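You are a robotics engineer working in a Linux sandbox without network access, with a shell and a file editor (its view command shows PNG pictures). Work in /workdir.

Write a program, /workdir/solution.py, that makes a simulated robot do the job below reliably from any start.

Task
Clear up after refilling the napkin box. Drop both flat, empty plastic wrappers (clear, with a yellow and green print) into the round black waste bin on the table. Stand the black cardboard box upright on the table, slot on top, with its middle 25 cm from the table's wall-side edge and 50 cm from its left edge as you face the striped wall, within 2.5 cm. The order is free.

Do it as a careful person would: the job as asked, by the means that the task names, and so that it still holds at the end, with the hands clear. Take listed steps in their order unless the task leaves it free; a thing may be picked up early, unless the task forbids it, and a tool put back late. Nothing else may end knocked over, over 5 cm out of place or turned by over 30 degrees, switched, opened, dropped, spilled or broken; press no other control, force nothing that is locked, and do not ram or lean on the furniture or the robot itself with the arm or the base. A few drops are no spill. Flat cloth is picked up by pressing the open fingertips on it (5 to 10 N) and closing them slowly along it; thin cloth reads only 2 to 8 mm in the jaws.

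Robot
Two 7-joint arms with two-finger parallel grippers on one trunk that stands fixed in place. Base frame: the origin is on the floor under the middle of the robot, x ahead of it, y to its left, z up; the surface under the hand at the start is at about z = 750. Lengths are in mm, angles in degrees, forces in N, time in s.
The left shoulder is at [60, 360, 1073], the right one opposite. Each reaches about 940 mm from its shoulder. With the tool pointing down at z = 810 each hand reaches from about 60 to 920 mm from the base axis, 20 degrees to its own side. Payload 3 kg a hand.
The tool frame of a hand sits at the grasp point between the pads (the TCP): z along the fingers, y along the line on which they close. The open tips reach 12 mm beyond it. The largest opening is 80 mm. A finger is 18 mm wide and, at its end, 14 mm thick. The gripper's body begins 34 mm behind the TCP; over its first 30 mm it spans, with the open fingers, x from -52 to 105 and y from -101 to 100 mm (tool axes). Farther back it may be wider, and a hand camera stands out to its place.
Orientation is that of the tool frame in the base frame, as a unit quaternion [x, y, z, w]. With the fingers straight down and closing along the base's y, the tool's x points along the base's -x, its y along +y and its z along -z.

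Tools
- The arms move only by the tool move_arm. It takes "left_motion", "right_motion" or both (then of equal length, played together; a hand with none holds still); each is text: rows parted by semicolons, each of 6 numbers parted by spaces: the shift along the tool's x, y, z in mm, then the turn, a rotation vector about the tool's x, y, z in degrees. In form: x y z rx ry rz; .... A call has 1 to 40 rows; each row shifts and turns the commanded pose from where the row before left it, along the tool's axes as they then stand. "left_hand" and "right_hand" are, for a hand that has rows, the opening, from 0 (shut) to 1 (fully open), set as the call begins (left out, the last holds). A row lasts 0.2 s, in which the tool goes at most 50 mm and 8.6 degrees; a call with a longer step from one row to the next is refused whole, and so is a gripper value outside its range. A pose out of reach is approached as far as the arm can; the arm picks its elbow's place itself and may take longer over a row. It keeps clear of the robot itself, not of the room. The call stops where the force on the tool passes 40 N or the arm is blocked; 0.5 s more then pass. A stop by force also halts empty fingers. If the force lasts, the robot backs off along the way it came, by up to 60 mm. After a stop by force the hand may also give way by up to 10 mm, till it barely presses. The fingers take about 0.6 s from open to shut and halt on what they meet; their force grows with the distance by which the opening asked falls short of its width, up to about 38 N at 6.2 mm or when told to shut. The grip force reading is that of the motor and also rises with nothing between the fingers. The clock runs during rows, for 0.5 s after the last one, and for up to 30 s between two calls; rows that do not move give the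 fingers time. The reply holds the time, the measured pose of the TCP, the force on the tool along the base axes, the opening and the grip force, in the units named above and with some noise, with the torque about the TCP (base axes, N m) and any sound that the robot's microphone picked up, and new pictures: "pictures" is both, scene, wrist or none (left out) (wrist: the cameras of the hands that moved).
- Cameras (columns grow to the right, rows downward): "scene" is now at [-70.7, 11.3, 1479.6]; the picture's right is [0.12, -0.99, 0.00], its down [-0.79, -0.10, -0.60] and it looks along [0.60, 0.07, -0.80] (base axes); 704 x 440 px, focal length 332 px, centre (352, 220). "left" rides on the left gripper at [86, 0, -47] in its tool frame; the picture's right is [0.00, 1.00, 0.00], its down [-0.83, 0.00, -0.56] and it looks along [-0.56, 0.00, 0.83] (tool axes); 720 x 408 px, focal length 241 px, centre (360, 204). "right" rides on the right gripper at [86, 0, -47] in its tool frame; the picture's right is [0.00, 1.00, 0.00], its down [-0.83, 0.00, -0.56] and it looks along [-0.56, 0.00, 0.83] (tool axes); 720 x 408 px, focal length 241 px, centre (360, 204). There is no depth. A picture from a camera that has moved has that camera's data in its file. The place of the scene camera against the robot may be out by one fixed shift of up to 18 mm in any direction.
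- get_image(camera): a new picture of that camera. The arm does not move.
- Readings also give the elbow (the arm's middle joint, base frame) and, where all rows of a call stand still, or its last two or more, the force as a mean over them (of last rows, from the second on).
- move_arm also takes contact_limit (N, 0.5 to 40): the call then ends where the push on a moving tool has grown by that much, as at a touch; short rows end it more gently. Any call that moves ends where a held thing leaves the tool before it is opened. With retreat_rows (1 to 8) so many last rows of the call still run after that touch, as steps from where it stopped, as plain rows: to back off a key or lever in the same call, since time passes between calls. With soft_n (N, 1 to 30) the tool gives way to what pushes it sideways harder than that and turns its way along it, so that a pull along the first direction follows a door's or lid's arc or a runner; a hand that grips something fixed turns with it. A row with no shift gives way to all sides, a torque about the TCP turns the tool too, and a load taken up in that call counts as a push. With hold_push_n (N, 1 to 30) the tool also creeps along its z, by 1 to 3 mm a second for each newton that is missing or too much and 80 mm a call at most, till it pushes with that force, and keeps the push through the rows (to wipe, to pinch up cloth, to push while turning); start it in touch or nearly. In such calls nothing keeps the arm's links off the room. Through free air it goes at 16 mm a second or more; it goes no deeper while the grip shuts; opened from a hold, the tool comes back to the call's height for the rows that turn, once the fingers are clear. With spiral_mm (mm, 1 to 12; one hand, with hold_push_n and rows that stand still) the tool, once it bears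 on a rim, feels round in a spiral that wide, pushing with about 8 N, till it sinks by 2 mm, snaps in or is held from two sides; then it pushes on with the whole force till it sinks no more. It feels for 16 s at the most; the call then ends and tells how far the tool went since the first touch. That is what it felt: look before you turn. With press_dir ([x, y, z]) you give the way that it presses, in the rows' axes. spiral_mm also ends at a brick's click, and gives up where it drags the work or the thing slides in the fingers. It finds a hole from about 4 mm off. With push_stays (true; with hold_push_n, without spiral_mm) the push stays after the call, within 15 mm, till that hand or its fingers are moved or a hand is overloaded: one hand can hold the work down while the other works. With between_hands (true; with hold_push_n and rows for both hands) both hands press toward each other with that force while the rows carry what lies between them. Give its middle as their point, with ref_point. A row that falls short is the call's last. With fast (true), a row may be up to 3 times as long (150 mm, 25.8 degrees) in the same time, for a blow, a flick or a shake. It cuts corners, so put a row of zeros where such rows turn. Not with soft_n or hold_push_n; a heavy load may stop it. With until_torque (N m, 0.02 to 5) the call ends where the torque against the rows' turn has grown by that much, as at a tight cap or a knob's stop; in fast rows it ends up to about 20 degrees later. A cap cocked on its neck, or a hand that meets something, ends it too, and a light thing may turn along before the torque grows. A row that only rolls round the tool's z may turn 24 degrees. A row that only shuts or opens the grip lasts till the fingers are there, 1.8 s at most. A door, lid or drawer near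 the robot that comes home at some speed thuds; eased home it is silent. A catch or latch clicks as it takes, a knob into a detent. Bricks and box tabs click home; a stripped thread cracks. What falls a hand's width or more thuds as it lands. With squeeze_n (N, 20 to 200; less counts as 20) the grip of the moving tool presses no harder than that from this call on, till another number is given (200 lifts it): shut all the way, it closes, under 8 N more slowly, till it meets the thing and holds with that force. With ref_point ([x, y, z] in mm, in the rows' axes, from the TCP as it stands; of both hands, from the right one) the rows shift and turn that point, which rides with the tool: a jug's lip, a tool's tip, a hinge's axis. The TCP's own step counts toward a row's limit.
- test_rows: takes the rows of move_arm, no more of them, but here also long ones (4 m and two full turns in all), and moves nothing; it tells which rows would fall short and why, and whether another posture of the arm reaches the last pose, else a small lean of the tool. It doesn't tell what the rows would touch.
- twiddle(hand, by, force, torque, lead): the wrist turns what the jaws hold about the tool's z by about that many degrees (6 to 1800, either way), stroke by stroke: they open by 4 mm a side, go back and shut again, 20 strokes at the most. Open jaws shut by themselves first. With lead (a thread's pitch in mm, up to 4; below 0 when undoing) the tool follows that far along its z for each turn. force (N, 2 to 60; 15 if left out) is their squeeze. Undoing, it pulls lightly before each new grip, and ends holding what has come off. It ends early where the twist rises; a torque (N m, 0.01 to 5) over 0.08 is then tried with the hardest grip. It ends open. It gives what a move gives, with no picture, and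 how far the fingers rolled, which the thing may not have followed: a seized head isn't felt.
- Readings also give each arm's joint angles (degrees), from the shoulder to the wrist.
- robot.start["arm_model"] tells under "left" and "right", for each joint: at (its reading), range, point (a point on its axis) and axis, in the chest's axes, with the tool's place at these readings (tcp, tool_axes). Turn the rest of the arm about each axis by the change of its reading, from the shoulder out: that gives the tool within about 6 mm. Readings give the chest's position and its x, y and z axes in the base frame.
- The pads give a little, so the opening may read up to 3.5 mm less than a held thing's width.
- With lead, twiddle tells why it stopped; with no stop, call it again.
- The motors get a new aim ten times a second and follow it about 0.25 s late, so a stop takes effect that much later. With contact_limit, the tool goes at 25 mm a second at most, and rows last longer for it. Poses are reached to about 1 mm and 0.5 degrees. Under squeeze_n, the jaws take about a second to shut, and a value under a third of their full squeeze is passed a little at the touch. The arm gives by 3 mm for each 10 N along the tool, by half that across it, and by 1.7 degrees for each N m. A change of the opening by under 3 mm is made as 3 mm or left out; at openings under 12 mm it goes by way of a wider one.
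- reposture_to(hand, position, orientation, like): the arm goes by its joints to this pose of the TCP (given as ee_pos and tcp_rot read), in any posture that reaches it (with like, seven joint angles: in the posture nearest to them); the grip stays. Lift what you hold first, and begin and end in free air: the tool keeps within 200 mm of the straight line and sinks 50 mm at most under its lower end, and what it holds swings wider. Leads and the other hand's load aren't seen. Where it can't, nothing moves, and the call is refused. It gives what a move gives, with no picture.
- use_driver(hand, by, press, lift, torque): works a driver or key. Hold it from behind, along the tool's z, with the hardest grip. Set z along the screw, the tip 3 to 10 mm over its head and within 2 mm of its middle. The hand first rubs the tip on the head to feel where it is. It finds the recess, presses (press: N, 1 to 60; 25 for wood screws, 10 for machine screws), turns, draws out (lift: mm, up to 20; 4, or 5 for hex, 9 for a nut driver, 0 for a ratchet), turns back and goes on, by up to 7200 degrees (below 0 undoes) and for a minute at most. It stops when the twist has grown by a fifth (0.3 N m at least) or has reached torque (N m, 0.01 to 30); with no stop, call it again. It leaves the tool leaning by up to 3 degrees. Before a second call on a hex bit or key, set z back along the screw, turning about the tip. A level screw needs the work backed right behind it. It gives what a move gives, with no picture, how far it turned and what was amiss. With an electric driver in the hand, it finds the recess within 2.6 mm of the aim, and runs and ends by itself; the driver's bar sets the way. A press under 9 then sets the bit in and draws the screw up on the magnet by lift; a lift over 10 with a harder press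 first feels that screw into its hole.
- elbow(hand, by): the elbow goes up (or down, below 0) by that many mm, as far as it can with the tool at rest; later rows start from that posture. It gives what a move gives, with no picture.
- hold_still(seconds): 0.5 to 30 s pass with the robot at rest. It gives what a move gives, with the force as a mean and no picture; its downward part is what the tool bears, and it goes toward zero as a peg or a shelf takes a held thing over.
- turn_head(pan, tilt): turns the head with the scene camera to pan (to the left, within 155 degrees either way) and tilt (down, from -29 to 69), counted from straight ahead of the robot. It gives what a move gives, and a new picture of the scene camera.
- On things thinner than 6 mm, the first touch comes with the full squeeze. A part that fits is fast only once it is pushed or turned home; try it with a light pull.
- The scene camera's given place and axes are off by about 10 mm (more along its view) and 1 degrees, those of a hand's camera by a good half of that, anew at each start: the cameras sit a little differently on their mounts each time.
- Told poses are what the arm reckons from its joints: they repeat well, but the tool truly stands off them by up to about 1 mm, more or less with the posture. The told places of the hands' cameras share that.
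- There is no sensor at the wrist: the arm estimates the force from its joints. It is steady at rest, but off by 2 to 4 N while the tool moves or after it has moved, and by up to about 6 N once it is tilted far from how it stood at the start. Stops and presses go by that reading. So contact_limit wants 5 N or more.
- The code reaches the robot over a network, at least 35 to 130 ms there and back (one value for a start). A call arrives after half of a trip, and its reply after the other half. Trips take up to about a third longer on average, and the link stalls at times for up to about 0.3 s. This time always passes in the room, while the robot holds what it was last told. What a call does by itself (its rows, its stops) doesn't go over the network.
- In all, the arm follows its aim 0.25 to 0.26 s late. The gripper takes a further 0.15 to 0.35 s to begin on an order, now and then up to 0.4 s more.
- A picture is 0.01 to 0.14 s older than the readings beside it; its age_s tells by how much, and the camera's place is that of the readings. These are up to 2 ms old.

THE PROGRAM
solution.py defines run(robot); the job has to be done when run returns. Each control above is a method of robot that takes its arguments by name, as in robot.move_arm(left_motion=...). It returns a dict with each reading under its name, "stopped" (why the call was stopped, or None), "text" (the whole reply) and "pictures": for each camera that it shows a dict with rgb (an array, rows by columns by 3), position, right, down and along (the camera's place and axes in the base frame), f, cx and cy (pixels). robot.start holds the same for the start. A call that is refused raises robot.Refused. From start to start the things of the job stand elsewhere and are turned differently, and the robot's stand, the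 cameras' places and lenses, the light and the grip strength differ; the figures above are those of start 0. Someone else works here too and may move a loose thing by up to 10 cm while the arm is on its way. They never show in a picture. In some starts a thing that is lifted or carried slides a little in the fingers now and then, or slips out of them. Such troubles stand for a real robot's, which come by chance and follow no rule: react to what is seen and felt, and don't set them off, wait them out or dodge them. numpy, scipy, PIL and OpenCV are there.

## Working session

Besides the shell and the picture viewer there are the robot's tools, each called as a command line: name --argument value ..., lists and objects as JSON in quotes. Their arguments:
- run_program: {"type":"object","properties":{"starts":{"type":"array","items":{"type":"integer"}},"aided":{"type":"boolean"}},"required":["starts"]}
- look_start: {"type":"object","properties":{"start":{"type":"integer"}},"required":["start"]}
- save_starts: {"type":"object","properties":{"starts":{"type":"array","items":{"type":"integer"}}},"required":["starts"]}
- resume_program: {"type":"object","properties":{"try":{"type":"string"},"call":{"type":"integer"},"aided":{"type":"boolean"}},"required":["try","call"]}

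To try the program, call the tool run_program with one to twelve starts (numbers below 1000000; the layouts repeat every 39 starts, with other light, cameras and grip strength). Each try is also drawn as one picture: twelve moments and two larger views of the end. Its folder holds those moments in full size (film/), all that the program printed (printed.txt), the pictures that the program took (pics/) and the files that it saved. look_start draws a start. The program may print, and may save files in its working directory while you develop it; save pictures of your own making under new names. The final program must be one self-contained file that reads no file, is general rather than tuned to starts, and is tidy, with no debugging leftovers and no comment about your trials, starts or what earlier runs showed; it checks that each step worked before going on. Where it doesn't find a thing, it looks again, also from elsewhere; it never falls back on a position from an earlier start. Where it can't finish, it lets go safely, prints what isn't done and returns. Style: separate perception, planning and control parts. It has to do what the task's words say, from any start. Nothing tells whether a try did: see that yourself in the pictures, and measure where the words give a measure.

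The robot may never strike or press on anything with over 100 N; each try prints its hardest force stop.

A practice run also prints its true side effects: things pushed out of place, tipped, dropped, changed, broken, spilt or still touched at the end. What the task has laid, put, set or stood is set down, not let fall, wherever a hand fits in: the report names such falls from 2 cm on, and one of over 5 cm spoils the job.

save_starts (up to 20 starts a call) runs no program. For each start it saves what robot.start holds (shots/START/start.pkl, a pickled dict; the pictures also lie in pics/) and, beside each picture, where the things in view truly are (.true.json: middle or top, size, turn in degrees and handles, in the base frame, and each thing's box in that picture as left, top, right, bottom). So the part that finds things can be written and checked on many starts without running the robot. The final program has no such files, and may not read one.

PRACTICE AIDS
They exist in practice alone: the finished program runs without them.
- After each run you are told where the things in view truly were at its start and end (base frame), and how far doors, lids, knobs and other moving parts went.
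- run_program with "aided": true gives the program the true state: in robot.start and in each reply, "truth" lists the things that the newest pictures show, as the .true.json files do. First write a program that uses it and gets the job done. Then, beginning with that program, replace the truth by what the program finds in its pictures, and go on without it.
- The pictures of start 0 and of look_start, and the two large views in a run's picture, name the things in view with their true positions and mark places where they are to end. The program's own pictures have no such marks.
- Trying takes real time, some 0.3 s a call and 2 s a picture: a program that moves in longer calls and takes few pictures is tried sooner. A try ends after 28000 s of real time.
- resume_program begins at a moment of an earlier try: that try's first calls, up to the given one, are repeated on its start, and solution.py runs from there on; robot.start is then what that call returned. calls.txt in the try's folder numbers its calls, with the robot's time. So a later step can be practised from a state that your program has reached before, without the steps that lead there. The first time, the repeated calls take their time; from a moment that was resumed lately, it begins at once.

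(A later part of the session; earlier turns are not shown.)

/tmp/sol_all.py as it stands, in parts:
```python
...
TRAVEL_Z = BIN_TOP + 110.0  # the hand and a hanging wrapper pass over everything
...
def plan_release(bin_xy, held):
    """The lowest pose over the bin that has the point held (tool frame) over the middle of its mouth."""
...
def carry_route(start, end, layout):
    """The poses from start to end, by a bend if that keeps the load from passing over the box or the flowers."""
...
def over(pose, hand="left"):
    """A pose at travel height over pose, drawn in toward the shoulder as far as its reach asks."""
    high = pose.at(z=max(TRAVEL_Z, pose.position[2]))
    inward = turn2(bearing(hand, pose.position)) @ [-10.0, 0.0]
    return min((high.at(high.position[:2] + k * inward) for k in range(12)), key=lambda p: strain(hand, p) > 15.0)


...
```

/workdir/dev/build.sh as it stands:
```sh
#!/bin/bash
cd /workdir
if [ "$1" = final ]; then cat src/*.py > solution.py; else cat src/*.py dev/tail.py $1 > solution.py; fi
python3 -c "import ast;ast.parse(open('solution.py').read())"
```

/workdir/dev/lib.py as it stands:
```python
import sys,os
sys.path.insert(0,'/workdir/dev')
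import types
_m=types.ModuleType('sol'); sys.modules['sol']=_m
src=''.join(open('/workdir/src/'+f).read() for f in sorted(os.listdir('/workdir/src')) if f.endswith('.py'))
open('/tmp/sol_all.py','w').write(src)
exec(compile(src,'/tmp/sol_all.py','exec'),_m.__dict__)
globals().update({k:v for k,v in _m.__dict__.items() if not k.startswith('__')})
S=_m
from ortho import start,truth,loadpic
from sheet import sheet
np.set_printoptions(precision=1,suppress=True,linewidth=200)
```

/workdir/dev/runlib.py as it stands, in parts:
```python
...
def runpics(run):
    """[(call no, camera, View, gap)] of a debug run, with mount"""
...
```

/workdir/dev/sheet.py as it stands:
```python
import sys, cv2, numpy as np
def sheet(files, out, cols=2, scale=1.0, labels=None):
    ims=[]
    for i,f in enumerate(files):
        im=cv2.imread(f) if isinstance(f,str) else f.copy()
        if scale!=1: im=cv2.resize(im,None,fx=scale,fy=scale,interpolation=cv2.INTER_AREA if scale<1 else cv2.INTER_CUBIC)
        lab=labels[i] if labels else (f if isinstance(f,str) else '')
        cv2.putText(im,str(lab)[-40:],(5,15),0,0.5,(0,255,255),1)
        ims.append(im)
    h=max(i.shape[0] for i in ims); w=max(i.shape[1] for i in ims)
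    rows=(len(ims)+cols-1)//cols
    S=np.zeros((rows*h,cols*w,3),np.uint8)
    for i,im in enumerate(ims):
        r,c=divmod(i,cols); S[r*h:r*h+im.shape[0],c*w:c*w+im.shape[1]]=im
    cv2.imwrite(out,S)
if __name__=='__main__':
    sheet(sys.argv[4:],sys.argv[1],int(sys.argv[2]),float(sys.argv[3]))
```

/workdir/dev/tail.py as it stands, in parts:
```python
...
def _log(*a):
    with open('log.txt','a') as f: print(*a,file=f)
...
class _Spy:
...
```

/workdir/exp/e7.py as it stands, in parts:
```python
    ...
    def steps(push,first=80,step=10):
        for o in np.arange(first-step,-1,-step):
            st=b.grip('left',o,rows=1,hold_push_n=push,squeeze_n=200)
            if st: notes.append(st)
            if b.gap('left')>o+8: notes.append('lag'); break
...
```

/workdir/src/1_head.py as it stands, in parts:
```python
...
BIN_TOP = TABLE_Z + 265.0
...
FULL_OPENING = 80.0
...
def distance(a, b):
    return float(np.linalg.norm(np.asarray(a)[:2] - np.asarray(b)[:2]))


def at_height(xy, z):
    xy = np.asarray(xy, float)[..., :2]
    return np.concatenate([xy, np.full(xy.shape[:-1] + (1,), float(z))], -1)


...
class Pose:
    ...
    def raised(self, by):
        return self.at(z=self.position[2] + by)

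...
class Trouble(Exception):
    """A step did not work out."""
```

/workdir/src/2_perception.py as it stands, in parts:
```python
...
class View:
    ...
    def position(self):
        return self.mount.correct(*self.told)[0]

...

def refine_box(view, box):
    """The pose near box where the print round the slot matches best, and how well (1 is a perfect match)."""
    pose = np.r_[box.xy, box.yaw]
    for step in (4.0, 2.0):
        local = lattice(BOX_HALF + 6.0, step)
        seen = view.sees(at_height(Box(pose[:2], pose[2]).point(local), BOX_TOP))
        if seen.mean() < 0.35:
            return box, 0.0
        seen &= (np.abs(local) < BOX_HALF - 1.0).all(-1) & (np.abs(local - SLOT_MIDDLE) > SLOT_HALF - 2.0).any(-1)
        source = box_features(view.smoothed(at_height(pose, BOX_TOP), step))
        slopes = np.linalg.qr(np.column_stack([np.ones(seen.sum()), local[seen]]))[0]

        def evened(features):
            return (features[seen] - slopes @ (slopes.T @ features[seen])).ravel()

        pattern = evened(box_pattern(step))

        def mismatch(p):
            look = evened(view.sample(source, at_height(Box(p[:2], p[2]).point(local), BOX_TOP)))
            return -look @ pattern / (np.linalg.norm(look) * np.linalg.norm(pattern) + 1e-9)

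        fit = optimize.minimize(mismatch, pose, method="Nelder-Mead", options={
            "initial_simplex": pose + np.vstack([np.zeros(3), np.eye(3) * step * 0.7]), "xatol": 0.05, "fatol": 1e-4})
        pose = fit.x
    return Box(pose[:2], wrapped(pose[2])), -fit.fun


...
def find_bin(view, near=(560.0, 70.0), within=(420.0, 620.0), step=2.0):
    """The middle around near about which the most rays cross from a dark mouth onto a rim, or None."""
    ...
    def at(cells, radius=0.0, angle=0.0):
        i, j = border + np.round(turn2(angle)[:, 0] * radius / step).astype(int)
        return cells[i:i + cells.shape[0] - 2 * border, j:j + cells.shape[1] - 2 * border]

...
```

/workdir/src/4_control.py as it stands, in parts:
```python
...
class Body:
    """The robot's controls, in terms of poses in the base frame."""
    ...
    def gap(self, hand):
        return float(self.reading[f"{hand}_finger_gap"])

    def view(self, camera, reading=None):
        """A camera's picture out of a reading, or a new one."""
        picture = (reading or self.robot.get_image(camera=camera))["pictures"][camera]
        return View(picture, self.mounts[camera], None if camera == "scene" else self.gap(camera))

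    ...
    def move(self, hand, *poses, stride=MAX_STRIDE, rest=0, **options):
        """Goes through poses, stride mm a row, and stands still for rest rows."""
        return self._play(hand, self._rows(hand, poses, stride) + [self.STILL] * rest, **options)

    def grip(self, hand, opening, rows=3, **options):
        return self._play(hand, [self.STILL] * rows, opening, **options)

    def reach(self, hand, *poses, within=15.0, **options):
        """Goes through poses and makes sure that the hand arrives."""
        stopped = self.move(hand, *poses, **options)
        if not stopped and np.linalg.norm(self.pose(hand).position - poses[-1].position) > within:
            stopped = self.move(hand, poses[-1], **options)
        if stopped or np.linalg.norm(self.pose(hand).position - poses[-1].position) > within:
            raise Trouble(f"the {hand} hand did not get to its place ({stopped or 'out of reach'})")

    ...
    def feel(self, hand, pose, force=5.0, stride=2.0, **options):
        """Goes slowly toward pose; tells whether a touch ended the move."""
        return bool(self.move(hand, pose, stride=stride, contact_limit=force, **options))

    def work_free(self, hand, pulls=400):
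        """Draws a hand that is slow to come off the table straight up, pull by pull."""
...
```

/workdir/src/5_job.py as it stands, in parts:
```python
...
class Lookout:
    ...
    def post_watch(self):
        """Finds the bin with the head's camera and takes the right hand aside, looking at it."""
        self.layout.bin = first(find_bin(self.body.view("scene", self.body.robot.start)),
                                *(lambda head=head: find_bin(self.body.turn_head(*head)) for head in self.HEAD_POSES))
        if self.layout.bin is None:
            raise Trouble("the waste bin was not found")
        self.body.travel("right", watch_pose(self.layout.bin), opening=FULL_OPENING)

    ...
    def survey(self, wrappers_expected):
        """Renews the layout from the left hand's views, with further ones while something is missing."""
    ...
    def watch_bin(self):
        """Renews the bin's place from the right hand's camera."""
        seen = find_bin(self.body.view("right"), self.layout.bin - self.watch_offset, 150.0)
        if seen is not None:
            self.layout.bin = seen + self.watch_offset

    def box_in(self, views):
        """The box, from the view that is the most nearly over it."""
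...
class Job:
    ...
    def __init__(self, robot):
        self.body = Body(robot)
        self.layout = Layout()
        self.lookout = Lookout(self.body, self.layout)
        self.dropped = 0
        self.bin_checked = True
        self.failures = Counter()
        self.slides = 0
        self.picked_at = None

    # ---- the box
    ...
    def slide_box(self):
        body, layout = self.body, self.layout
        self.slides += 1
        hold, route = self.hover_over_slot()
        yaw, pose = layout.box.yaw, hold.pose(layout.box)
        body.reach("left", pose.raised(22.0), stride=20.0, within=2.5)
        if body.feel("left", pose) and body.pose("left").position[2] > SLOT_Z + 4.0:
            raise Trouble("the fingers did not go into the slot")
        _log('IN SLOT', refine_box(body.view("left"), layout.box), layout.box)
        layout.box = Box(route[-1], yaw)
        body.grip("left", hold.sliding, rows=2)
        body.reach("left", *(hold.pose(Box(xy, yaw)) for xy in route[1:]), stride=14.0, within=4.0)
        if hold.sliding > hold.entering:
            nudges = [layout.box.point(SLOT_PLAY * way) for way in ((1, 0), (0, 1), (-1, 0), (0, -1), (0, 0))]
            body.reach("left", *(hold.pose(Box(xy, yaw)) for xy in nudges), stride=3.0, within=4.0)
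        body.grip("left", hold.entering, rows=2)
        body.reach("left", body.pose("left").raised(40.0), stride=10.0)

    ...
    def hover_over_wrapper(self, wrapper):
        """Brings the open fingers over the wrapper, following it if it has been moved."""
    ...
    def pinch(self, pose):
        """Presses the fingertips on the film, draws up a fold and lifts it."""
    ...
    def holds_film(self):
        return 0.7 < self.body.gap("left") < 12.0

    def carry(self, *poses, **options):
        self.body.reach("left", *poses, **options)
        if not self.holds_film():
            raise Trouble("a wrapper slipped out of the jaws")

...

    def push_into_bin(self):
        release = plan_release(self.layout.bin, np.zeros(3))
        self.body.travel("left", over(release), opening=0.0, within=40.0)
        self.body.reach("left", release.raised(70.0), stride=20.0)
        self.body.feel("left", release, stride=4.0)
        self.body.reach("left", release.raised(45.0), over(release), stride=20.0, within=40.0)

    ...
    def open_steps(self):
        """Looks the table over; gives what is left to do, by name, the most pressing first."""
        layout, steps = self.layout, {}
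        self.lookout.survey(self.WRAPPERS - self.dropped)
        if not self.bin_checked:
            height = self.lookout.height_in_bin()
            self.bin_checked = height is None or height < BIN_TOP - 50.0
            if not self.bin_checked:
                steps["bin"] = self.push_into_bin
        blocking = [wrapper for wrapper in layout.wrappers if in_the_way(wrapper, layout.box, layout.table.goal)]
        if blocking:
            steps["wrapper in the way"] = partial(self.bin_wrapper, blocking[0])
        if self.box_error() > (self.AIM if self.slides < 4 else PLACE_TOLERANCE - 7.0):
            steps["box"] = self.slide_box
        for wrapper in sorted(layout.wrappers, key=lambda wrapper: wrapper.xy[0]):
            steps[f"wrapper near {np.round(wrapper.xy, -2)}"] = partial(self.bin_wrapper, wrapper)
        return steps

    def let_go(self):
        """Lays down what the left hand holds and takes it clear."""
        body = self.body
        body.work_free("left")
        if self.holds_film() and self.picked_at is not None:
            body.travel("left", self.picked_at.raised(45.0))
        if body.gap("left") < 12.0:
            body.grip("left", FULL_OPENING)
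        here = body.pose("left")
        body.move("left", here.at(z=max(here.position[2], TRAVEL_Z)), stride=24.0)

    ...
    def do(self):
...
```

```bash
cd /workdir && python3 - <<'E'
p='src/5_job.py'; s=open(p).read()
s=s.replace('''        _log('IN SLOT', refine_box(body.view("left"), layout.box), layout.box)
''','''        if not box_is_at(body.view("left"), layout.box):
            raise Trouble("the box is not round the fingers")
''')
s=s.replace('''find_bin(self.body.view("scene", self.body.robot.start)),''','''find_bin(self.body.view("scene")),''')
a=s.index("    def carry(self"); b=s.index("    def push_into_bin")
s=s[:a]+'''    def carry(self, *poses, within=40.0, stride=36.0):
        """Takes the wrapper through poses; tells whether it got there."""
        stopped = self.body.move("left", *poses, stride=stride)
        if not self.holds_film():
            raise Trouble("a wrapper slipped out of the jaws")
        return not stopped and self.body.is_at("left", poses[-1], within)

    def carry_to_bin(self, held):
        """Brings the wrapper over the bin's mouth, following the bin if it has been moved."""
        body, layout = self.body, self.layout
        for _ in range(8):
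            here = body.pose("left")
            if here.position[2] < TRAVEL_Z - 40.0 and not self.carry(here.at(z=TRAVEL_Z)):
                continue
            aimed = self.lookout.watch_bin()
            release = plan_release(aimed, held)
            if (self.carry(*carry_route(body.pose("left"), over(release), layout))
                    and distance(self.lookout.watch_bin(), aimed) < 15.0
                    and self.carry(release.raised(45.0), stride=20.0, within=8.0)
                    and distance(self.lookout.watch_bin(), aimed) < 20.0):
                return release
        raise Trouble("the hand did not get over the bin")

    def bin_wrapper(self, wrapper):
        body = self.body
        pose, wrapper = self.hover_over_wrapper(wrapper)
        self.pinch(pose)
        self.bin_checked = False
        release = self.carry_to_bin(held=0.8 * pose.rotation.inv().apply(at_height(wrapper.xy - pose.position[:2], 0.0)))
        body.feel("left", release, stride=4.0)
        body.open("left")
        self.dropped += 1
        body.reach("left", release.raised(45.0), over(release), stride=20.0, within=40.0)

'''+s[b:]
s=s.replace('''    def push_into_bin(self):
''','''    def push_into_bin(self):
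        """Pokes down a wrapper that has lodged in the bin's mouth."""
        self.pushes += 1
''')
s=s.replace("        self.slides = 0\n","        self.slides = 0\n        self.pushes = 0\n")
s=s.replace('''            self.bin_checked = height is None or height < BIN_TOP - 50.0
            if not self.bin_checked:
                steps["bin"] = self.push_into_bin
''','''            if height is None and self.dropped:
                self.dropped = 0
                self.lookout.survey(self.WRAPPERS)
            self.bin_checked = height is None or height < BIN_TOP - 40.0
            if not self.bin_checked and self.pushes < 3:
                steps["bin"] = self.push_into_bin
''')
s=s.replace('''            self.layout.bin = seen + self.watch_offset
''','''            self.layout.bin = seen + self.watch_offset
        return self.layout.bin
''')
s=s.replace('''        if body.gap("left") < 12.0:
            body.grip("left", FULL_OPENING)
''','''        if body.gap("left") < 12.0:
            body.open("left")
''')
open(p,'w').write(s)

p='src/4_control.py'; s=open(p).read()
s=s.replace('''    def view(self, camera, reading=None):
        """A camera's picture out of a reading, or a new one."""
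        picture = (reading or self.robot.get_image(camera=camera))["pictures"][camera]
''','''    def is_at(self, hand, pose, within):
        return np.linalg.norm(self.pose(hand).position - pose.position) <= within

    def view(self, camera, reading=None):
        """A camera's picture out of a reading, or a new one."""
        picture = (reading or self.robot.get_image(camera=camera))["pictures"][camera]
''')
s=s.replace("if not stopped and np.linalg.norm(self.pose(hand).position - poses[-1].position) > within:","if not stopped and not self.is_at(hand, poses[-1], within):")
s=s.replace("if stopped or np.linalg.norm(self.pose(hand).position - poses[-1].position) > within:","if stopped or not self.is_at(hand, poses[-1], within):")
s=s.replace('''    def reach(self, hand''','''    def open(self, hand):
        for _ in range(4):
            self.grip(hand, FULL_OPENING, rows=6, squeeze_n=200.0)
            if self.gap(hand) > FULL_OPENING - 10.0:
                return
        raise Trouble(f"the {hand} hand does not open")

    def reach(self, hand''')
open(p,'w').write(s)

p='src/2_perception.py'; s=open(p).read()
s=s.replace('''def refine_box(view, box):''','''def box_is_at(view, box):
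    seen, score = refine_box(view, box)
    return score > 0.45 and distance(seen.xy, box.xy) < 8.0


def refine_box(view, box):''')
open(p,'w').write(s)
E
cat > exp/e8.py <<'E'

def run(robot):
    robot=_Spy(robot); b=Body(robot); t=_time.time()
    b.work_free('left'); print('free after',robot.n,'calls',round(_time.time()-t),'s real',b.pose('left').position,b.gap('left'))
    j=Job(robot); j.body=b; j.lookout.body=b
    j.let_go(); j.do()
E
dev/build.sh exp/e8.py; tail -3 runs/015_start42/calls.txt; tail -2 runs/016_start78/calls.txt
```

```text
35 72.5 s move_arm
36 78.3 s move_arm
37 79.5 s move_arm
14 33.4 s move_arm
15 35.0 s move_arm
```

resume_program --try "016_start78" --call 15 --aided true

```text
start 78: the program ran to its end; ended at 558 s after 280 calls; force stops 2, the hardest at 40 N; side effects: none; picture: runs/018_start78/film.png
truly, at the start (base frame, mm): spare 12-napkin pack wrapper middle [361.0, 429.0, 753.0]; waste bin middle [491.0, -196.0, 883.0], turned 4.0 degrees; 36-napkin pack wrapper middle [591.0, 440.0, 759.0]; slotted cardboard box middle [325.0, 66.0, 791.0], turned 0.0 degrees; table top [700.0, 70.0, 750.0], turned -90.0 degrees
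truly, at the end (base frame, mm): spare 12-napkin pack wrapper middle [362.0, 440.0, 756.0]; waste bin middle [491.0, -196.0, 883.0], turned 4.0 degrees; slotted cardboard box middle [720.0, 202.0, 791.0], turned 0.0 degrees; table top [700.0, 70.0, 750.0], turned -90.0 degrees
truly, parts that move: box end flap turns from 0 (shut) to 90 (open) degrees: 0 at the start, 0 to 0 on the way, -0 at the end; tuck tab turns from 0 (shut) to 80 (open) degrees: 3.1 at the start, 3.1 to 3.1 on the way, 3.1 at the end
free after 2 calls 15 s real [340.2 432.8 813.1] 0.0
Trouble (wrapper near [400. 400.]): the fingers did not get hold of a wrapper
Trouble (wrapper near [400. 400.]): the fingers did not get hold of a wrapper
Trouble (wrapper near [400. 400.]): the fingers did not get hold of a wrapper
Trouble (wrapper near [400. 400.]): the fingers did not get hold of a wrapper
Trouble (wrapper near [400. 400.]): the fingers did not get hold of a wrapper
Trouble (wrapper near [400. 400.]): the fingers did not get hold of a wrapper
Trouble (wrapper near [400. 400.]): the fingers did not get hold of a wrapper
Trouble (wrapper near [400. 400.]): a wrapper could not be approached
Trouble (wrapper near [400. 400.]): a wrapper slipped out of the jaws
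Trouble (wrapper near [400. 400.]): the fingers did not get hold of a wrapper
Trouble (wrapper near [400. 400.]): the fingers did not get hold of a wrapper
Trouble (wrapper near [400. 400.]): the fingers did not get hold of a wrapper
Trouble (wrapper near [400. 400.]): the fingers did not get hold of a wrapper
Trouble (wrapper near [400. 400.]): a wrapper could not be approached
Not done: not both wrappers are known to be in the bin
```

resume_program --try "015_start42" --call 37 --aided true

```text
start 42: the program ran to its end; ended at 549 s after 307 calls; force stops 131, the hardest at 75 N; side effects: none; picture: runs/019_start42/film.png
truly, at the start (base frame, mm): spare 12-napkin pack wrapper middle [361.0, 479.0, 753.0]; waste bin middle [479.0, -211.0, 883.0], turned 86.0 degrees; 36-napkin pack wrapper middle [591.0, 490.0, 759.0]; slotted cardboard box middle [560.0, 219.0, 791.0], turned 0.0 degrees; table top [700.0, 120.0, 750.0], turned -90.0 degrees; tuck tab middle [478.0, 219.0, 829.0], turned to 3.1 degrees (shut 0.0, open 80.0); box end flap middle [470.0, 219.0, 792.0], turned to 0.0 degrees (shut 0.0, open 90.0); artificial rose bunch middle [756.0, 55.0, 879.0], turned -90.0 degrees
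truly, at the end (base frame, mm): waste bin middle [479.0, -211.0, 883.0], turned 86.0 degrees; slotted cardboard box middle [719.0, 247.0, 791.0], turned 0.0 degrees; table top [700.0, 120.0, 750.0], turned -90.0 degrees; tuck tab middle [637.0, 247.0, 829.0], turned to 3.1 degrees (shut 0.0, open 80.0)
truly, parts that move: tuck tab turns from 0 (shut) to 80 (open) degrees: 3.1 at the start, 3.1 to 3.1 on the way, 3.1 at the end; box end flap turns from 0 (shut) to 90 (open) degrees: 0 at the start, 0 to 0 on the way, -0 at the end
free after 133 calls 1054 s real [308.5 457.2 821.2] 2.0
Trouble (wrapper near [300. 500.]): a wrapper could not be approached
Trouble (wrapper near [300. 500.]): a wrapper could not be approached
Trouble (wrapper near [300. 500.]): a wrapper could not be approached
Trouble (wrapper near [300. 500.]): a wrapper could not be approached
Trouble (wrapper near [300. 500.]): a wrapper could not be approached
Trouble (wrapper near [300. 500.]): a wrapper could not be approached
Done.
```

```bash
cd /workdir && F='s/.left_hand./h/; s/.hold_push_n./p/; s/.squeeze_n./sq/; s/array//g; s/np.float64//g; s/q46 [^{]*//'; grep -E "^< hover_over_wrapper|^! |squeeze_n': 20|TRUTH spare|contact_limit" runs/018_start78/log.txt | sed "$F" | cut -c1-130 | head -60; echo; grep -E "^< (hover_over_wrapper|survey)|^! |TRUTH spare|left_hand': 0.7" runs/019_start42/log.txt | sed "$F" | sed 's/goal.*wr /wr /' | cut -c1-130 | tail -42 | head -24
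```

```text
  3 t42.3 left [340.0, 432.8, 813.1] F [0.3, -1.1, -0.4] gap 79.9 {sq: 200.0, h: 1.0}  
  21 t80.4 left [323.0, 67.0, 829.8] F [1.5, -2.2, -0.1] gap 28.6 {'contact_limit': 5.0}  
< hover_over_wrapper cpu 0.3 Wrapper(xy=([358.6, 435.3]), print_xy=([362.5, 393.5]), area=(11088.0))
  37 t113.6 left [374.0, 427.7, 765.6] F [0.7, -2.4, 7.8] gap 55.9 {'contact_limit': 5.0} stopped in row 14 (left hand): the force
  39 t116.5 left [373.2, 427.5, 765.7] F [-0.3, -1.7, 9.0] gap 41.3 {sq: 20.0, p: 5.0, h: 0.0}  
! pinch the fingers did not get hold of a wrapper
! bin_wrapper the fingers did not get hold of a wrapper
  42 t123.0 left [375.2, 428.7, 821.4] F [0.2, -1.6, -1.6] gap 79.9 {sq: 200.0, h: 1.0}  
< hover_over_wrapper cpu 0.4 Wrapper(xy=([358.2, 434.8]), print_xy=([362., 393.]), area=(11468.0))
  53 t143.7 left [375.7, 432.0, 765.9] F [-0.4, -0.6, 0.6] gap 55.9 {'contact_limit': 5.0} stopped in row 14 (left hand): the forc
  55 t147.2 left [376.2, 431.9, 765.7] F [0.2, -0.4, 9.2] gap 29.7 {sq: 20.0, p: 6.0, h: 0.0}  
      TRUTH spare 12-napkin pack wrapper [363.0, 434.0, 755.0]   766.0
! pinch the fingers did not get hold of a wrapper
! bin_wrapper the fingers did not get hold of a wrapper
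  58 t153.8 left [376.3, 432.1, 827.8] F [0.4, -0.1, -1.7] gap 79.9 {sq: 200.0, h: 1.0}  
< hover_over_wrapper cpu 0.4 Wrapper(xy=([595.4, 439.8]), print_xy=([637.2, 444.5]), area=(12380.0))
  69 t174.6 left [593.8, 440.2, 763.5] F [1.2, -0.1, -0.4] gap 55.9 {'contact_limit': 5.0} stopped in row 14 (left hand): the forc
  71 t179.7 left [594.5, 440.0, 763.4] F [1.3, 0.9, 5.0] gap 1.9 {sq: 20.0, p: 7.0, h: 0.0}  
  79 t193.8 left [486.9, -200.7, 1003.6] F [1.4, -0.2, -1.4] gap 1.9 {'contact_limit': 5.0}  
  80 t196.4 left [487.1, -200.7, 1003.9] F [1.4, -0.3, -1.4] gap 79.9 {sq: 200.0, h: 1.0}  
< hover_over_wrapper cpu 0.2 Wrapper(xy=([358.5, 442.6]), print_xy=([366.3, 401.3]), area=(10916.0))
  96 t224.1 left [357.8, 439.7, 766.2] F [1.3, -2.1, 1.5] gap 55.9 {'contact_limit': 5.0} stopped in row 14 (left hand): the force
  98 t226.4 left [357.0, 439.9, 766.1] F [2.4, -1.4, 7.8] gap 52.4 {sq: 20.0, p: 7.0, h: 0.0}  
! pinch the fingers did not get hold of a wrapper
! bin_wrapper the fingers did not get hold of a wrapper
  101 t232.7 left [356.8, 440.1, 818.4] F [1.4, -1.6, -1.9] gap 79.9 {sq: 200.0, h: 1.0}  
< hover_over_wrapper cpu 0.2 Wrapper(xy=([348.4, 446.7]), print_xy=([358.6, 406. ]), area=(9564.0))
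  112 t252.6 left [358.7, 440.2, 766.3] F [0.5, -0.9, -2.8] gap 55.9 {'contact_limit': 5.0} stopped in row 13 (left hand): the for
  114 t255.2 left [358.5, 440.3, 766.0] F [1.0, -0.5, 10.8] gap 48.3 {sq: 20.0, p: 8.0, h: 0.0}  
      TRUTH spare 12-napkin pack wrapper [361.0, 437.0, 756.0]   773.0
! pinch the fingers did not get hold of a wrapper
! bin_wrapper the fingers did not get hold of a wrapper
  117 t261.7 left [358.2, 440.0, 818.9] F [-0.6, -2.0, -1.1] gap 79.9 {sq: 200.0, h: 1.0}  
< hover_over_wrapper cpu 0.3 Wrapper(xy=([354.7, 445.7]), print_xy=([361.2, 404.2]), area=(9968.0))
  128 t281.5 left [357.7, 443.3, 766.4] F [2.1, -2.0, -3.3] gap 55.9 {'contact_limit': 5.0} stopped in row 13 (left hand): the for
  130 t283.8 left [357.8, 443.3, 766.2] F [1.8, -0.8, 7.0] gap 54.3 {sq: 20.0, p: 8.0, h: 0.0}  
! pinch the fingers did not get hold of a wrapper
! bin_wrapper the fingers did not get hold of a wrapper
  133 t290.2 left [356.7, 443.3, 815.3] F [0.6, -0.8, -3.3] gap 79.9 {sq: 200.0, h: 1.0}  
< hover_over_wrapper cpu 0.3 Wrapper(xy=([351.9, 448.4]), print_xy=([359.9, 407.2]), area=(9348.0))
  144 t310.9 left [366.7, 447.1, 765.9] F [1.3, -1.7, 0.3] gap 55.9 {'contact_limit': 5.0} stopped in row 14 (left hand): the forc
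  146 t313.4 left [367.1, 447.3, 765.8] F [0.3, -0.5, 8.7] gap 53.2 {sq: 20.0, p: 8.0, h: 0.0}  
! pinch the fingers did not get hold of a wrapper
! bin_wrapper the fingers did not get hold of a wrapper
  149 t319.7 left [366.3, 446.9, 814.3] F [-0.5, -1.4, -2.2] gap 79.9 {sq: 200.0, h: 1.0}  
< hover_over_wrapper cpu 0.3 Wrapper(xy=([351.8, 448.5]), print_xy=([359.2, 407.2]), area=(9092.0))
  160 t339.9 left [369.7, 446.9, 765.8] F [0.9, -0.9, 0.4] gap 55.9 {'contact_limit': 5.0} stopped in row 13 (left hand): the forc
  162 t342.3 left [369.6, 447.1, 765.7] F [0.4, -0.8, 7.6] gap 52.1 {sq: 20.0, p: 8.0, h: 0.0}  
! pinch the fingers did not get hold of a wrapper
! bin_wrapper the fingers did not get hold of a wrapper
  165 t349.0 left [368.8, 446.8, 814.8] F [1.6, -0.1, -3.1] gap 79.9 {sq: 200.0, h: 1.0}  
! hover_over_wrapper a wrapper could not be approached
! bin_wrapper a wrapper could not be approached
< hover_over_wrapper cpu 0.2 Wrapper(xy=([353.2, 448.3]), print_xy=([360.8, 407. ]), area=(9356.0))
  190 t395.0 left [355.0, 441.3, 766.7] F [0.0, -2.1, -2.6] gap 55.9 {'contact_limit': 5.0} stopped in row 14 (left hand): the for
  192 t397.6 left [355.5, 441.4, 766.3] F [0.1, 1.1, 7.9] gap 53.7 {sq: 20.0, p: 8.0, h: 0.0}  
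! bin_wrapper a wrapper slipped out of the jaws
  196 t404.6 left [355.9, 441.5, 1125.5] F [1.0, -1.0, -2.3] gap 79.9 {sq: 200.0, h: 1.0}  
< hover_over_wrapper cpu 0.3 Wrapper(xy=([354.6, 448.8]), print_xy=([361.7, 407.4]), area=(9056.0))
  212 t431.9 left [356.4, 443.8, 766.5] F [-1.2, -1.4, -2.4] gap 55.9 {'contact_limit': 5.0} stopped in row 14 (left hand): the fo

  221 t387.6 left [307.0, 454.8, 911.5] F [0.5, -1.2, -1.1] gap 56.0 {h: 0.7}  
  223 t391.8 left [302.2, 499.3, 912.1] F [0.4, -0.3, -1.3] gap 56.0 {h: 0.7}  
  225 t395.8 left [300.5, 457.9, 911.7] F [0.9, 0.6, -0.4] gap 56.0 {h: 0.7}  
! hover_over_wrapper a wrapper could not be approached
! bin_wrapper a wrapper could not be approached
< survey cpu 0.9 wr [(([324.9, 515.2]), 11504)]
  233 t410.2 left [325.8, 514.8, 911.4] F [-0.2, -0.3, -1.4] gap 56.0 {h: 0.7}  
  235 t414.4 left [305.9, 453.7, 912.1] F [-0.6, -0.7, -2.1] gap 56.0 {h: 0.7}  
  237 t418.6 left [302.5, 498.8, 912.3] F [0.4, -0.5, -0.1] gap 56.0 {h: 0.7}  
  239 t422.7 left [300.9, 458.5, 912.0] F [-1.2, -0.3, -1.3] gap 56.0 {h: 0.7}  
! hover_over_wrapper a wrapper could not be approached
! bin_wrapper a wrapper could not be approached
< survey cpu 0.8 wr [(([313.7, 513.1]), 11500)]
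  247 t436.8 left [314.7, 512.3, 911.5] F [-0.8, -0.4, -1.0] gap 56.0 {h: 0.7}  
  249 t441.0 left [306.4, 454.1, 912.0] F [-0.2, 0.5, -2.0] gap 56.0 {h: 0.7}  
  251 t445.2 left [302.1, 498.9, 912.1] F [0.7, -1.5, -0.4] gap 56.0 {h: 0.7}  
  253 t449.1 left [300.1, 458.6, 912.3] F [-0.2, -1.6, -0.8] gap 56.0 {h: 0.7}  
! hover_over_wrapper a wrapper could not be approached
! bin_wrapper a wrapper could not be approached
< survey cpu 0.7 wr [(([308.4, 513.5]), 11524)]
  261 t463.4 left [308.2, 512.9, 911.3] F [-0.6, -0.3, -2.2] gap 56.0 {h: 0.7}  
  263 t467.6 left [306.0, 453.7, 913.0] F [-0.3, 0.1, -2.0] gap 56.0 {h: 0.7}  
  265 t471.6 left [300.4, 499.6, 912.3] F [-0.2, -0.3, -1.9] gap 56.0 {h: 0.7}  
  267 t475.6 left [288.9, 453.3, 912.4] F [0.6, -0.1, -2.1] gap 56.0 {h: 0.7}  
```

```bash
cd /workdir/dev && cat > t16.py <<'E'
from runlib import *
fs=[]
for run,idx in (('018_start78',(0,1,3,8)),('019_start42',(0,1,2,3))):
    ps=[p for p in runpics(run) if p['ctx']=='hover_over_wrapper']
    fs+=[ps[i]['file'] for i in idx]
os.system('cd /workdir; python3 dev/sheet.py view/a.png 2 0.9 '+' '.join(fs))
E
ls ../runs/018_start78/pics | head -8; python3 t16.py
```

```text
028_scene.json
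028_scene.png
032_left.json
032_left.png
034_left.json
034_left.png
037_left.json
037_left.png
```

View /workdir/view/a.png

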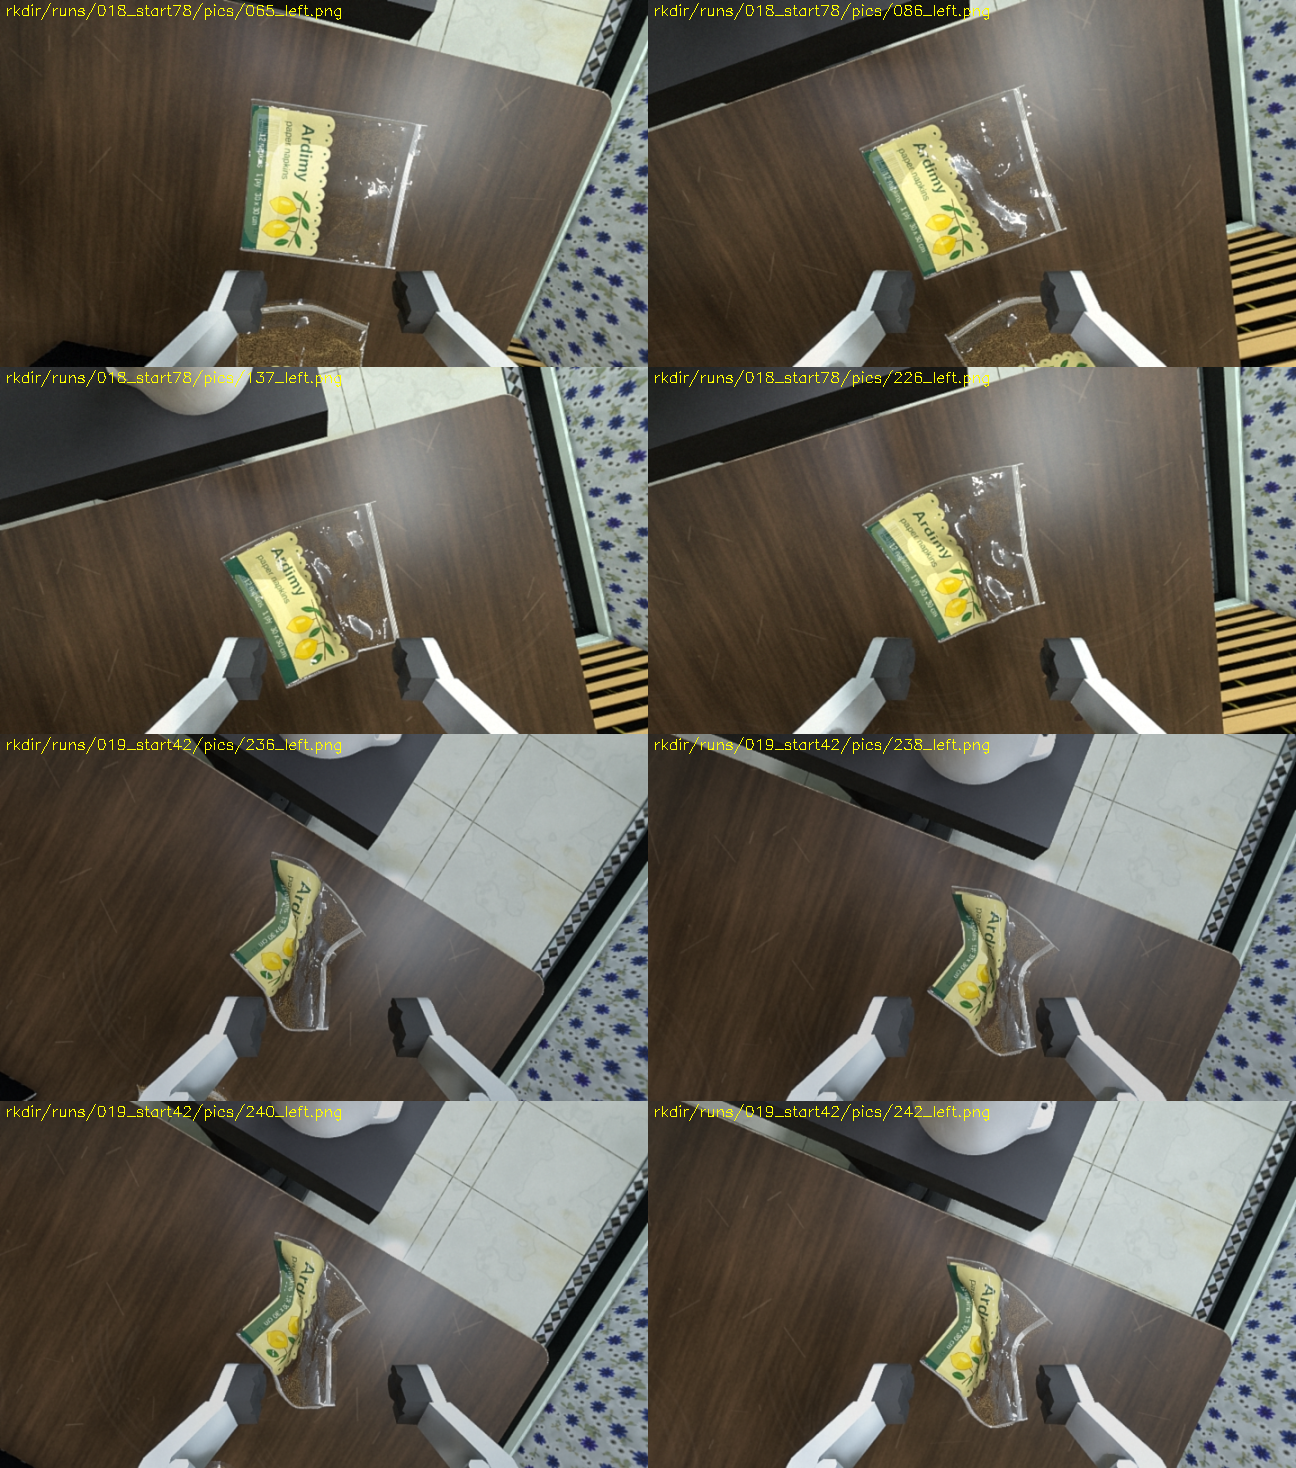

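```bash
cd /workdir && F='s/.left_hand./h/; s/.hold_push_n./p/; s/.squeeze_n./sq/; s/array//g; s/np.float64//g; s/(left hand): the//; s/force on the tool passed its limit//; s/(the readings.*//'; tail -8 runs/015_start42/log.txt | sed "$F" | cut -c1-170; echo; grep -v TRUTH runs/019_start42/log.txt | sed -n '1,6p;20p;40p;60p;80p;100p;120p;128,134p' | sed "$F" | cut -c1-150; grep -o "limit at [0-9]* N" runs/019_start42/log.txt | sort | uniq -c | tr '\n' ' '; grep -h "stopped" runs/015_start42/log.txt | tail -2 | cut -c100-
```

```text
  32 t65.9 left [588.0, 490.1, 862.1] F [0.4, -0.2, -1.0] gap 80.1 q46 [128.9, 11.4, 32.9] {}  
  33 t68.9 left [358.5, 480.4, 787.5] F [0.5, 0.3, -0.9] gap 80.1 q46 [166.6, 30.3, 4.8] {sq: 200, h: 1.0}  
  34 t71.3 left [359.0, 479.9, 763.5] F [-0.6, 0.2, 1.3] gap 80.1 q46 [164.0, 39.4, 0.1] {'contact_limit': 5.0} stopped in row 8  force on the tool changed by as much as 
      TRUTH spare 12-napkin pack wrapper [360.0, 477.0, 758.0]   788.0
  35 t72.5 left [358.9, 480.0, 763.4] F [-1.3, -0.6, 3.6] gap 80.1 q46 [164.0, 39.5, -0.1] {p: 3, h: 1.0}  
  36 t78.3 left [359.1, 479.7, 763.7] F [-1.3, 0.0, 3.6] gap 2.0 q46 [164.1, 39.6, -0.3] {sq: 20, h: 0.0}  
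      TRUTH spare 12-napkin pack wrapper [359.0, 476.0, 765.0]   793.0
  37 t79.5 left [358.7, 479.6, 763.8] F [23.4, -8.8, -2.4] gap 2.0 q46 [164.1, 39.2, 0.0] {} stopped in row 3   at 60 N 

  1 t80.4 left [358.6, 479.6, 763.8] F [-2.9, 10.8, -2.7] gap 2.0 q46 [164.1, 39.4, -0.1] {} stopped in row 1   at 40 N 
  2 t81.4 left [358.7, 479.6, 763.9] F [-3.9, 6.0, -2.9] gap 2.0 q46 [164.1, 39.5, -0.1] {} stopped in row 1   at 40 N 
  3 t82.3 left [358.7, 479.6, 763.9] F [0.6, -0.5, 1.4] gap 2.0 q46 [164.1, 39.8, -0.3] {} stopped in row 1   at 40 N 
  4 t83.3 left [358.0, 479.2, 764.6] F [1.5, -2.0, -0.4] gap 2.0 q46 [164.2, 39.0, 0.8] {} stopped in row 2   at 45 N 
  5 t84.2 left [357.9, 479.2, 764.9] F [0.5, -1.6, -0.7] gap 2.0 q46 [164.2, 39.0, 0.8] {} stopped in row 1   at 40 N 
  6 t85.2 left [357.3, 479.1, 764.7] F [0.7, -1.3, -1.0] gap 2.0 q46 [164.3, 39.0, 0.8] {} stopped in row 1   at 40 N 
  20 t98.7 left [353.0, 477.1, 767.6] F [0.7, -0.6, -0.7] gap 2.0 q46 [164.9, 36.2, 3.2] {} stopped in row 1   at 40 N 
  40 t119.2 left [349.1, 475.5, 769.8] F [3.3, 13.4, -5.0] gap 2.0 q46 [165.2, 34.0, 6.1] {} stopped in row 1   at 52 N 
  60 t138.1 left [341.4, 472.1, 773.1] F [0.7, -0.7, -2.5] gap 2.0 q46 [166.3, 26.5, 9.0] {} stopped in row 1   at 40 N 
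  80 t156.5 left [333.9, 469.1, 773.0] F [-1.2, -0.7, -3.2] gap 2.0 q46 [167.6, 27.3, 8.2] {} stopped in row 2   at 42 N 
  100 t174.9 left [327.1, 466.0, 772.2] F [-0.2, 0.7, -1.5] gap 2.0 q46 [168.6, 28.7, 7.3] {} stopped in row 1   at 40 N 
  120 t193.9 left [314.0, 459.8, 778.3] F [-0.3, -0.8, -1.3] gap 2.0 q46 [170.5, 20.1, 11.1] {} stopped in row 1   at 40 N 
  128 t201.9 left [309.0, 457.4, 781.1] F [0.8, -5.6, 0.8] gap 2.0 q46 [171.0, 17.5, 13.3] {} stopped in row 1   at 41 N 
  129 t202.8 left [309.0, 457.4, 781.0] F [0.7, -3.6, 1.4] gap 2.0 q46 [171.0, 17.7, 13.4] {} stopped in row 1   at 43 N 
  130 t203.7 left [309.0, 457.4, 781.0] F [0.3, -1.7, -0.2] gap 2.0 q46 [171.0, 17.7, 13.4] {} stopped in row 1   at 42 N 
  131 t204.7 left [309.0, 457.4, 781.1] F [2.4, 0.3, -4.7] gap 2.0 q46 [171.0, 17.6, 13.5] {} stopped in row 1   at 48 N 
  132 t205.6 left [308.8, 457.8, 780.5] F [-0.5, -0.1, 0.4] gap 2.0 q46 [170.8, 18.2, 13.3] {} stopped in row 1   at 40 N 
  133 t208.6 left [308.5, 457.2, 821.2] F [-0.3, -0.5, -1.7] gap 2.0 q46 [172.5, -20.7, 24.1] {}  
  134 t211.5 left [308.5, 457.1, 821.2] F [-0.4, -0.6, -1.6] gap 79.8 q46 [172.5, -20.7, 24.1] {sq: 200.0, h: 1.0}  
     88 limit at 40 N      13 limit at 41 N       7 limit at 42 N       1 limit at 43 N       2 limit at 44 N       4 limit at 45 N       1 limit at 46 N       3 limit at 48 N       2 limit at 49 N       2 limit at 52 N       1 limit at 53 N       1 limit at 57 N       1 limit at 61 N       1 limit at 62 N       1 limit at 66 N       2 limit at 75 N limit': 5.0} stopped in row 8 (left hand): the force on the tool changed by as much as was asked; the commanded pose now li 
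d in row 3 (left hand): the force on the tool passed its limit at 60 N (the readings are from after the  
```

```bash
cd /workdir && cat > exp/e8.py <<'E'

def run(robot):
    robot=_Spy(robot); b=Body(robot); t=_time.time()
    for k in range(40):
        here=b.pose('left')
        if here.position[2]>795: break
        if b.gap('left')<40 and k<12 : st=b.grip('left',56,rows=6,squeeze_n=200)
        else: st=b.move('left',here.raised(40),stride=8,rest=4)
        print(k,b.pose('left').position,b.gap('left'),b.reading['left_ft_force'],(st or '')[30:85])
    print('calls',robot.n,round(_time.time()-t),'s real')
E
dev/build.sh exp/e8.py
```

```text
(no output)
```

resume_program --try "015_start42" --call 37 --aided true

```text
start 42: the program ran to its end; ended at 96 s after 5 calls; force stops 1, the hardest at 60 N; side effects: none; picture: runs/020_start42/film.png
truly, at the start (base frame, mm): spare 12-napkin pack wrapper middle [361.0, 479.0, 753.0]; waste bin middle [479.0, -211.0, 883.0], turned 86.0 degrees; 36-napkin pack wrapper middle [591.0, 490.0, 759.0]; slotted cardboard box middle [560.0, 219.0, 791.0], turned 0.0 degrees; table top [700.0, 120.0, 750.0], turned -90.0 degrees; tuck tab middle [478.0, 219.0, 829.0], turned to 3.1 degrees (shut 0.0, open 80.0); box end flap middle [470.0, 219.0, 792.0], turned to 0.0 degrees (shut 0.0, open 90.0); artificial rose bunch middle [756.0, 55.0, 879.0], turned -90.0 degrees
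truly, at the end (base frame, mm): spare 12-napkin pack wrapper middle [356.0, 480.0, 766.0]; waste bin middle [479.0, -211.0, 883.0], turned 86.0 degrees; 36-napkin pack wrapper middle [585.0, 491.0, 766.0]; slotted cardboard box middle [560.0, 219.0, 791.0], turned 0.0 degrees; table top [700.0, 120.0, 750.0], turned -90.0 degrees; box end flap middle [470.0, 219.0, 792.0], turned to 0.0 degrees (shut 0.0, open 90.0)
truly, parts that move: tuck tab turns from 0 (shut) to 80 (open) degrees: 3.1 at the start, 3.1 to 3.1 on the way, 3.1 at the end; box end flap turns from 0 (shut) to 90 (open) degrees: 0 at the start, 0 to 0 on the way, 0 at the end
0 [358.3 479.6 763.9] 15.1 [0.3, -0.2, 1.5] 
1 [357.9 479.8 764.1] 33.6 [-0.8, 3.1, 3.4] 
2 [357.8 479.8 764.2] 39.8 [-2.3, 7.9, 6.2] 
3 [358.3 479.8 764. ] 55.7 [1.2, 0.3, 0.2] 
4 [359.1 479.9 803.8] 55.7 [-0.5, -0.3, -1.5] 
calls 5 97 s real
```

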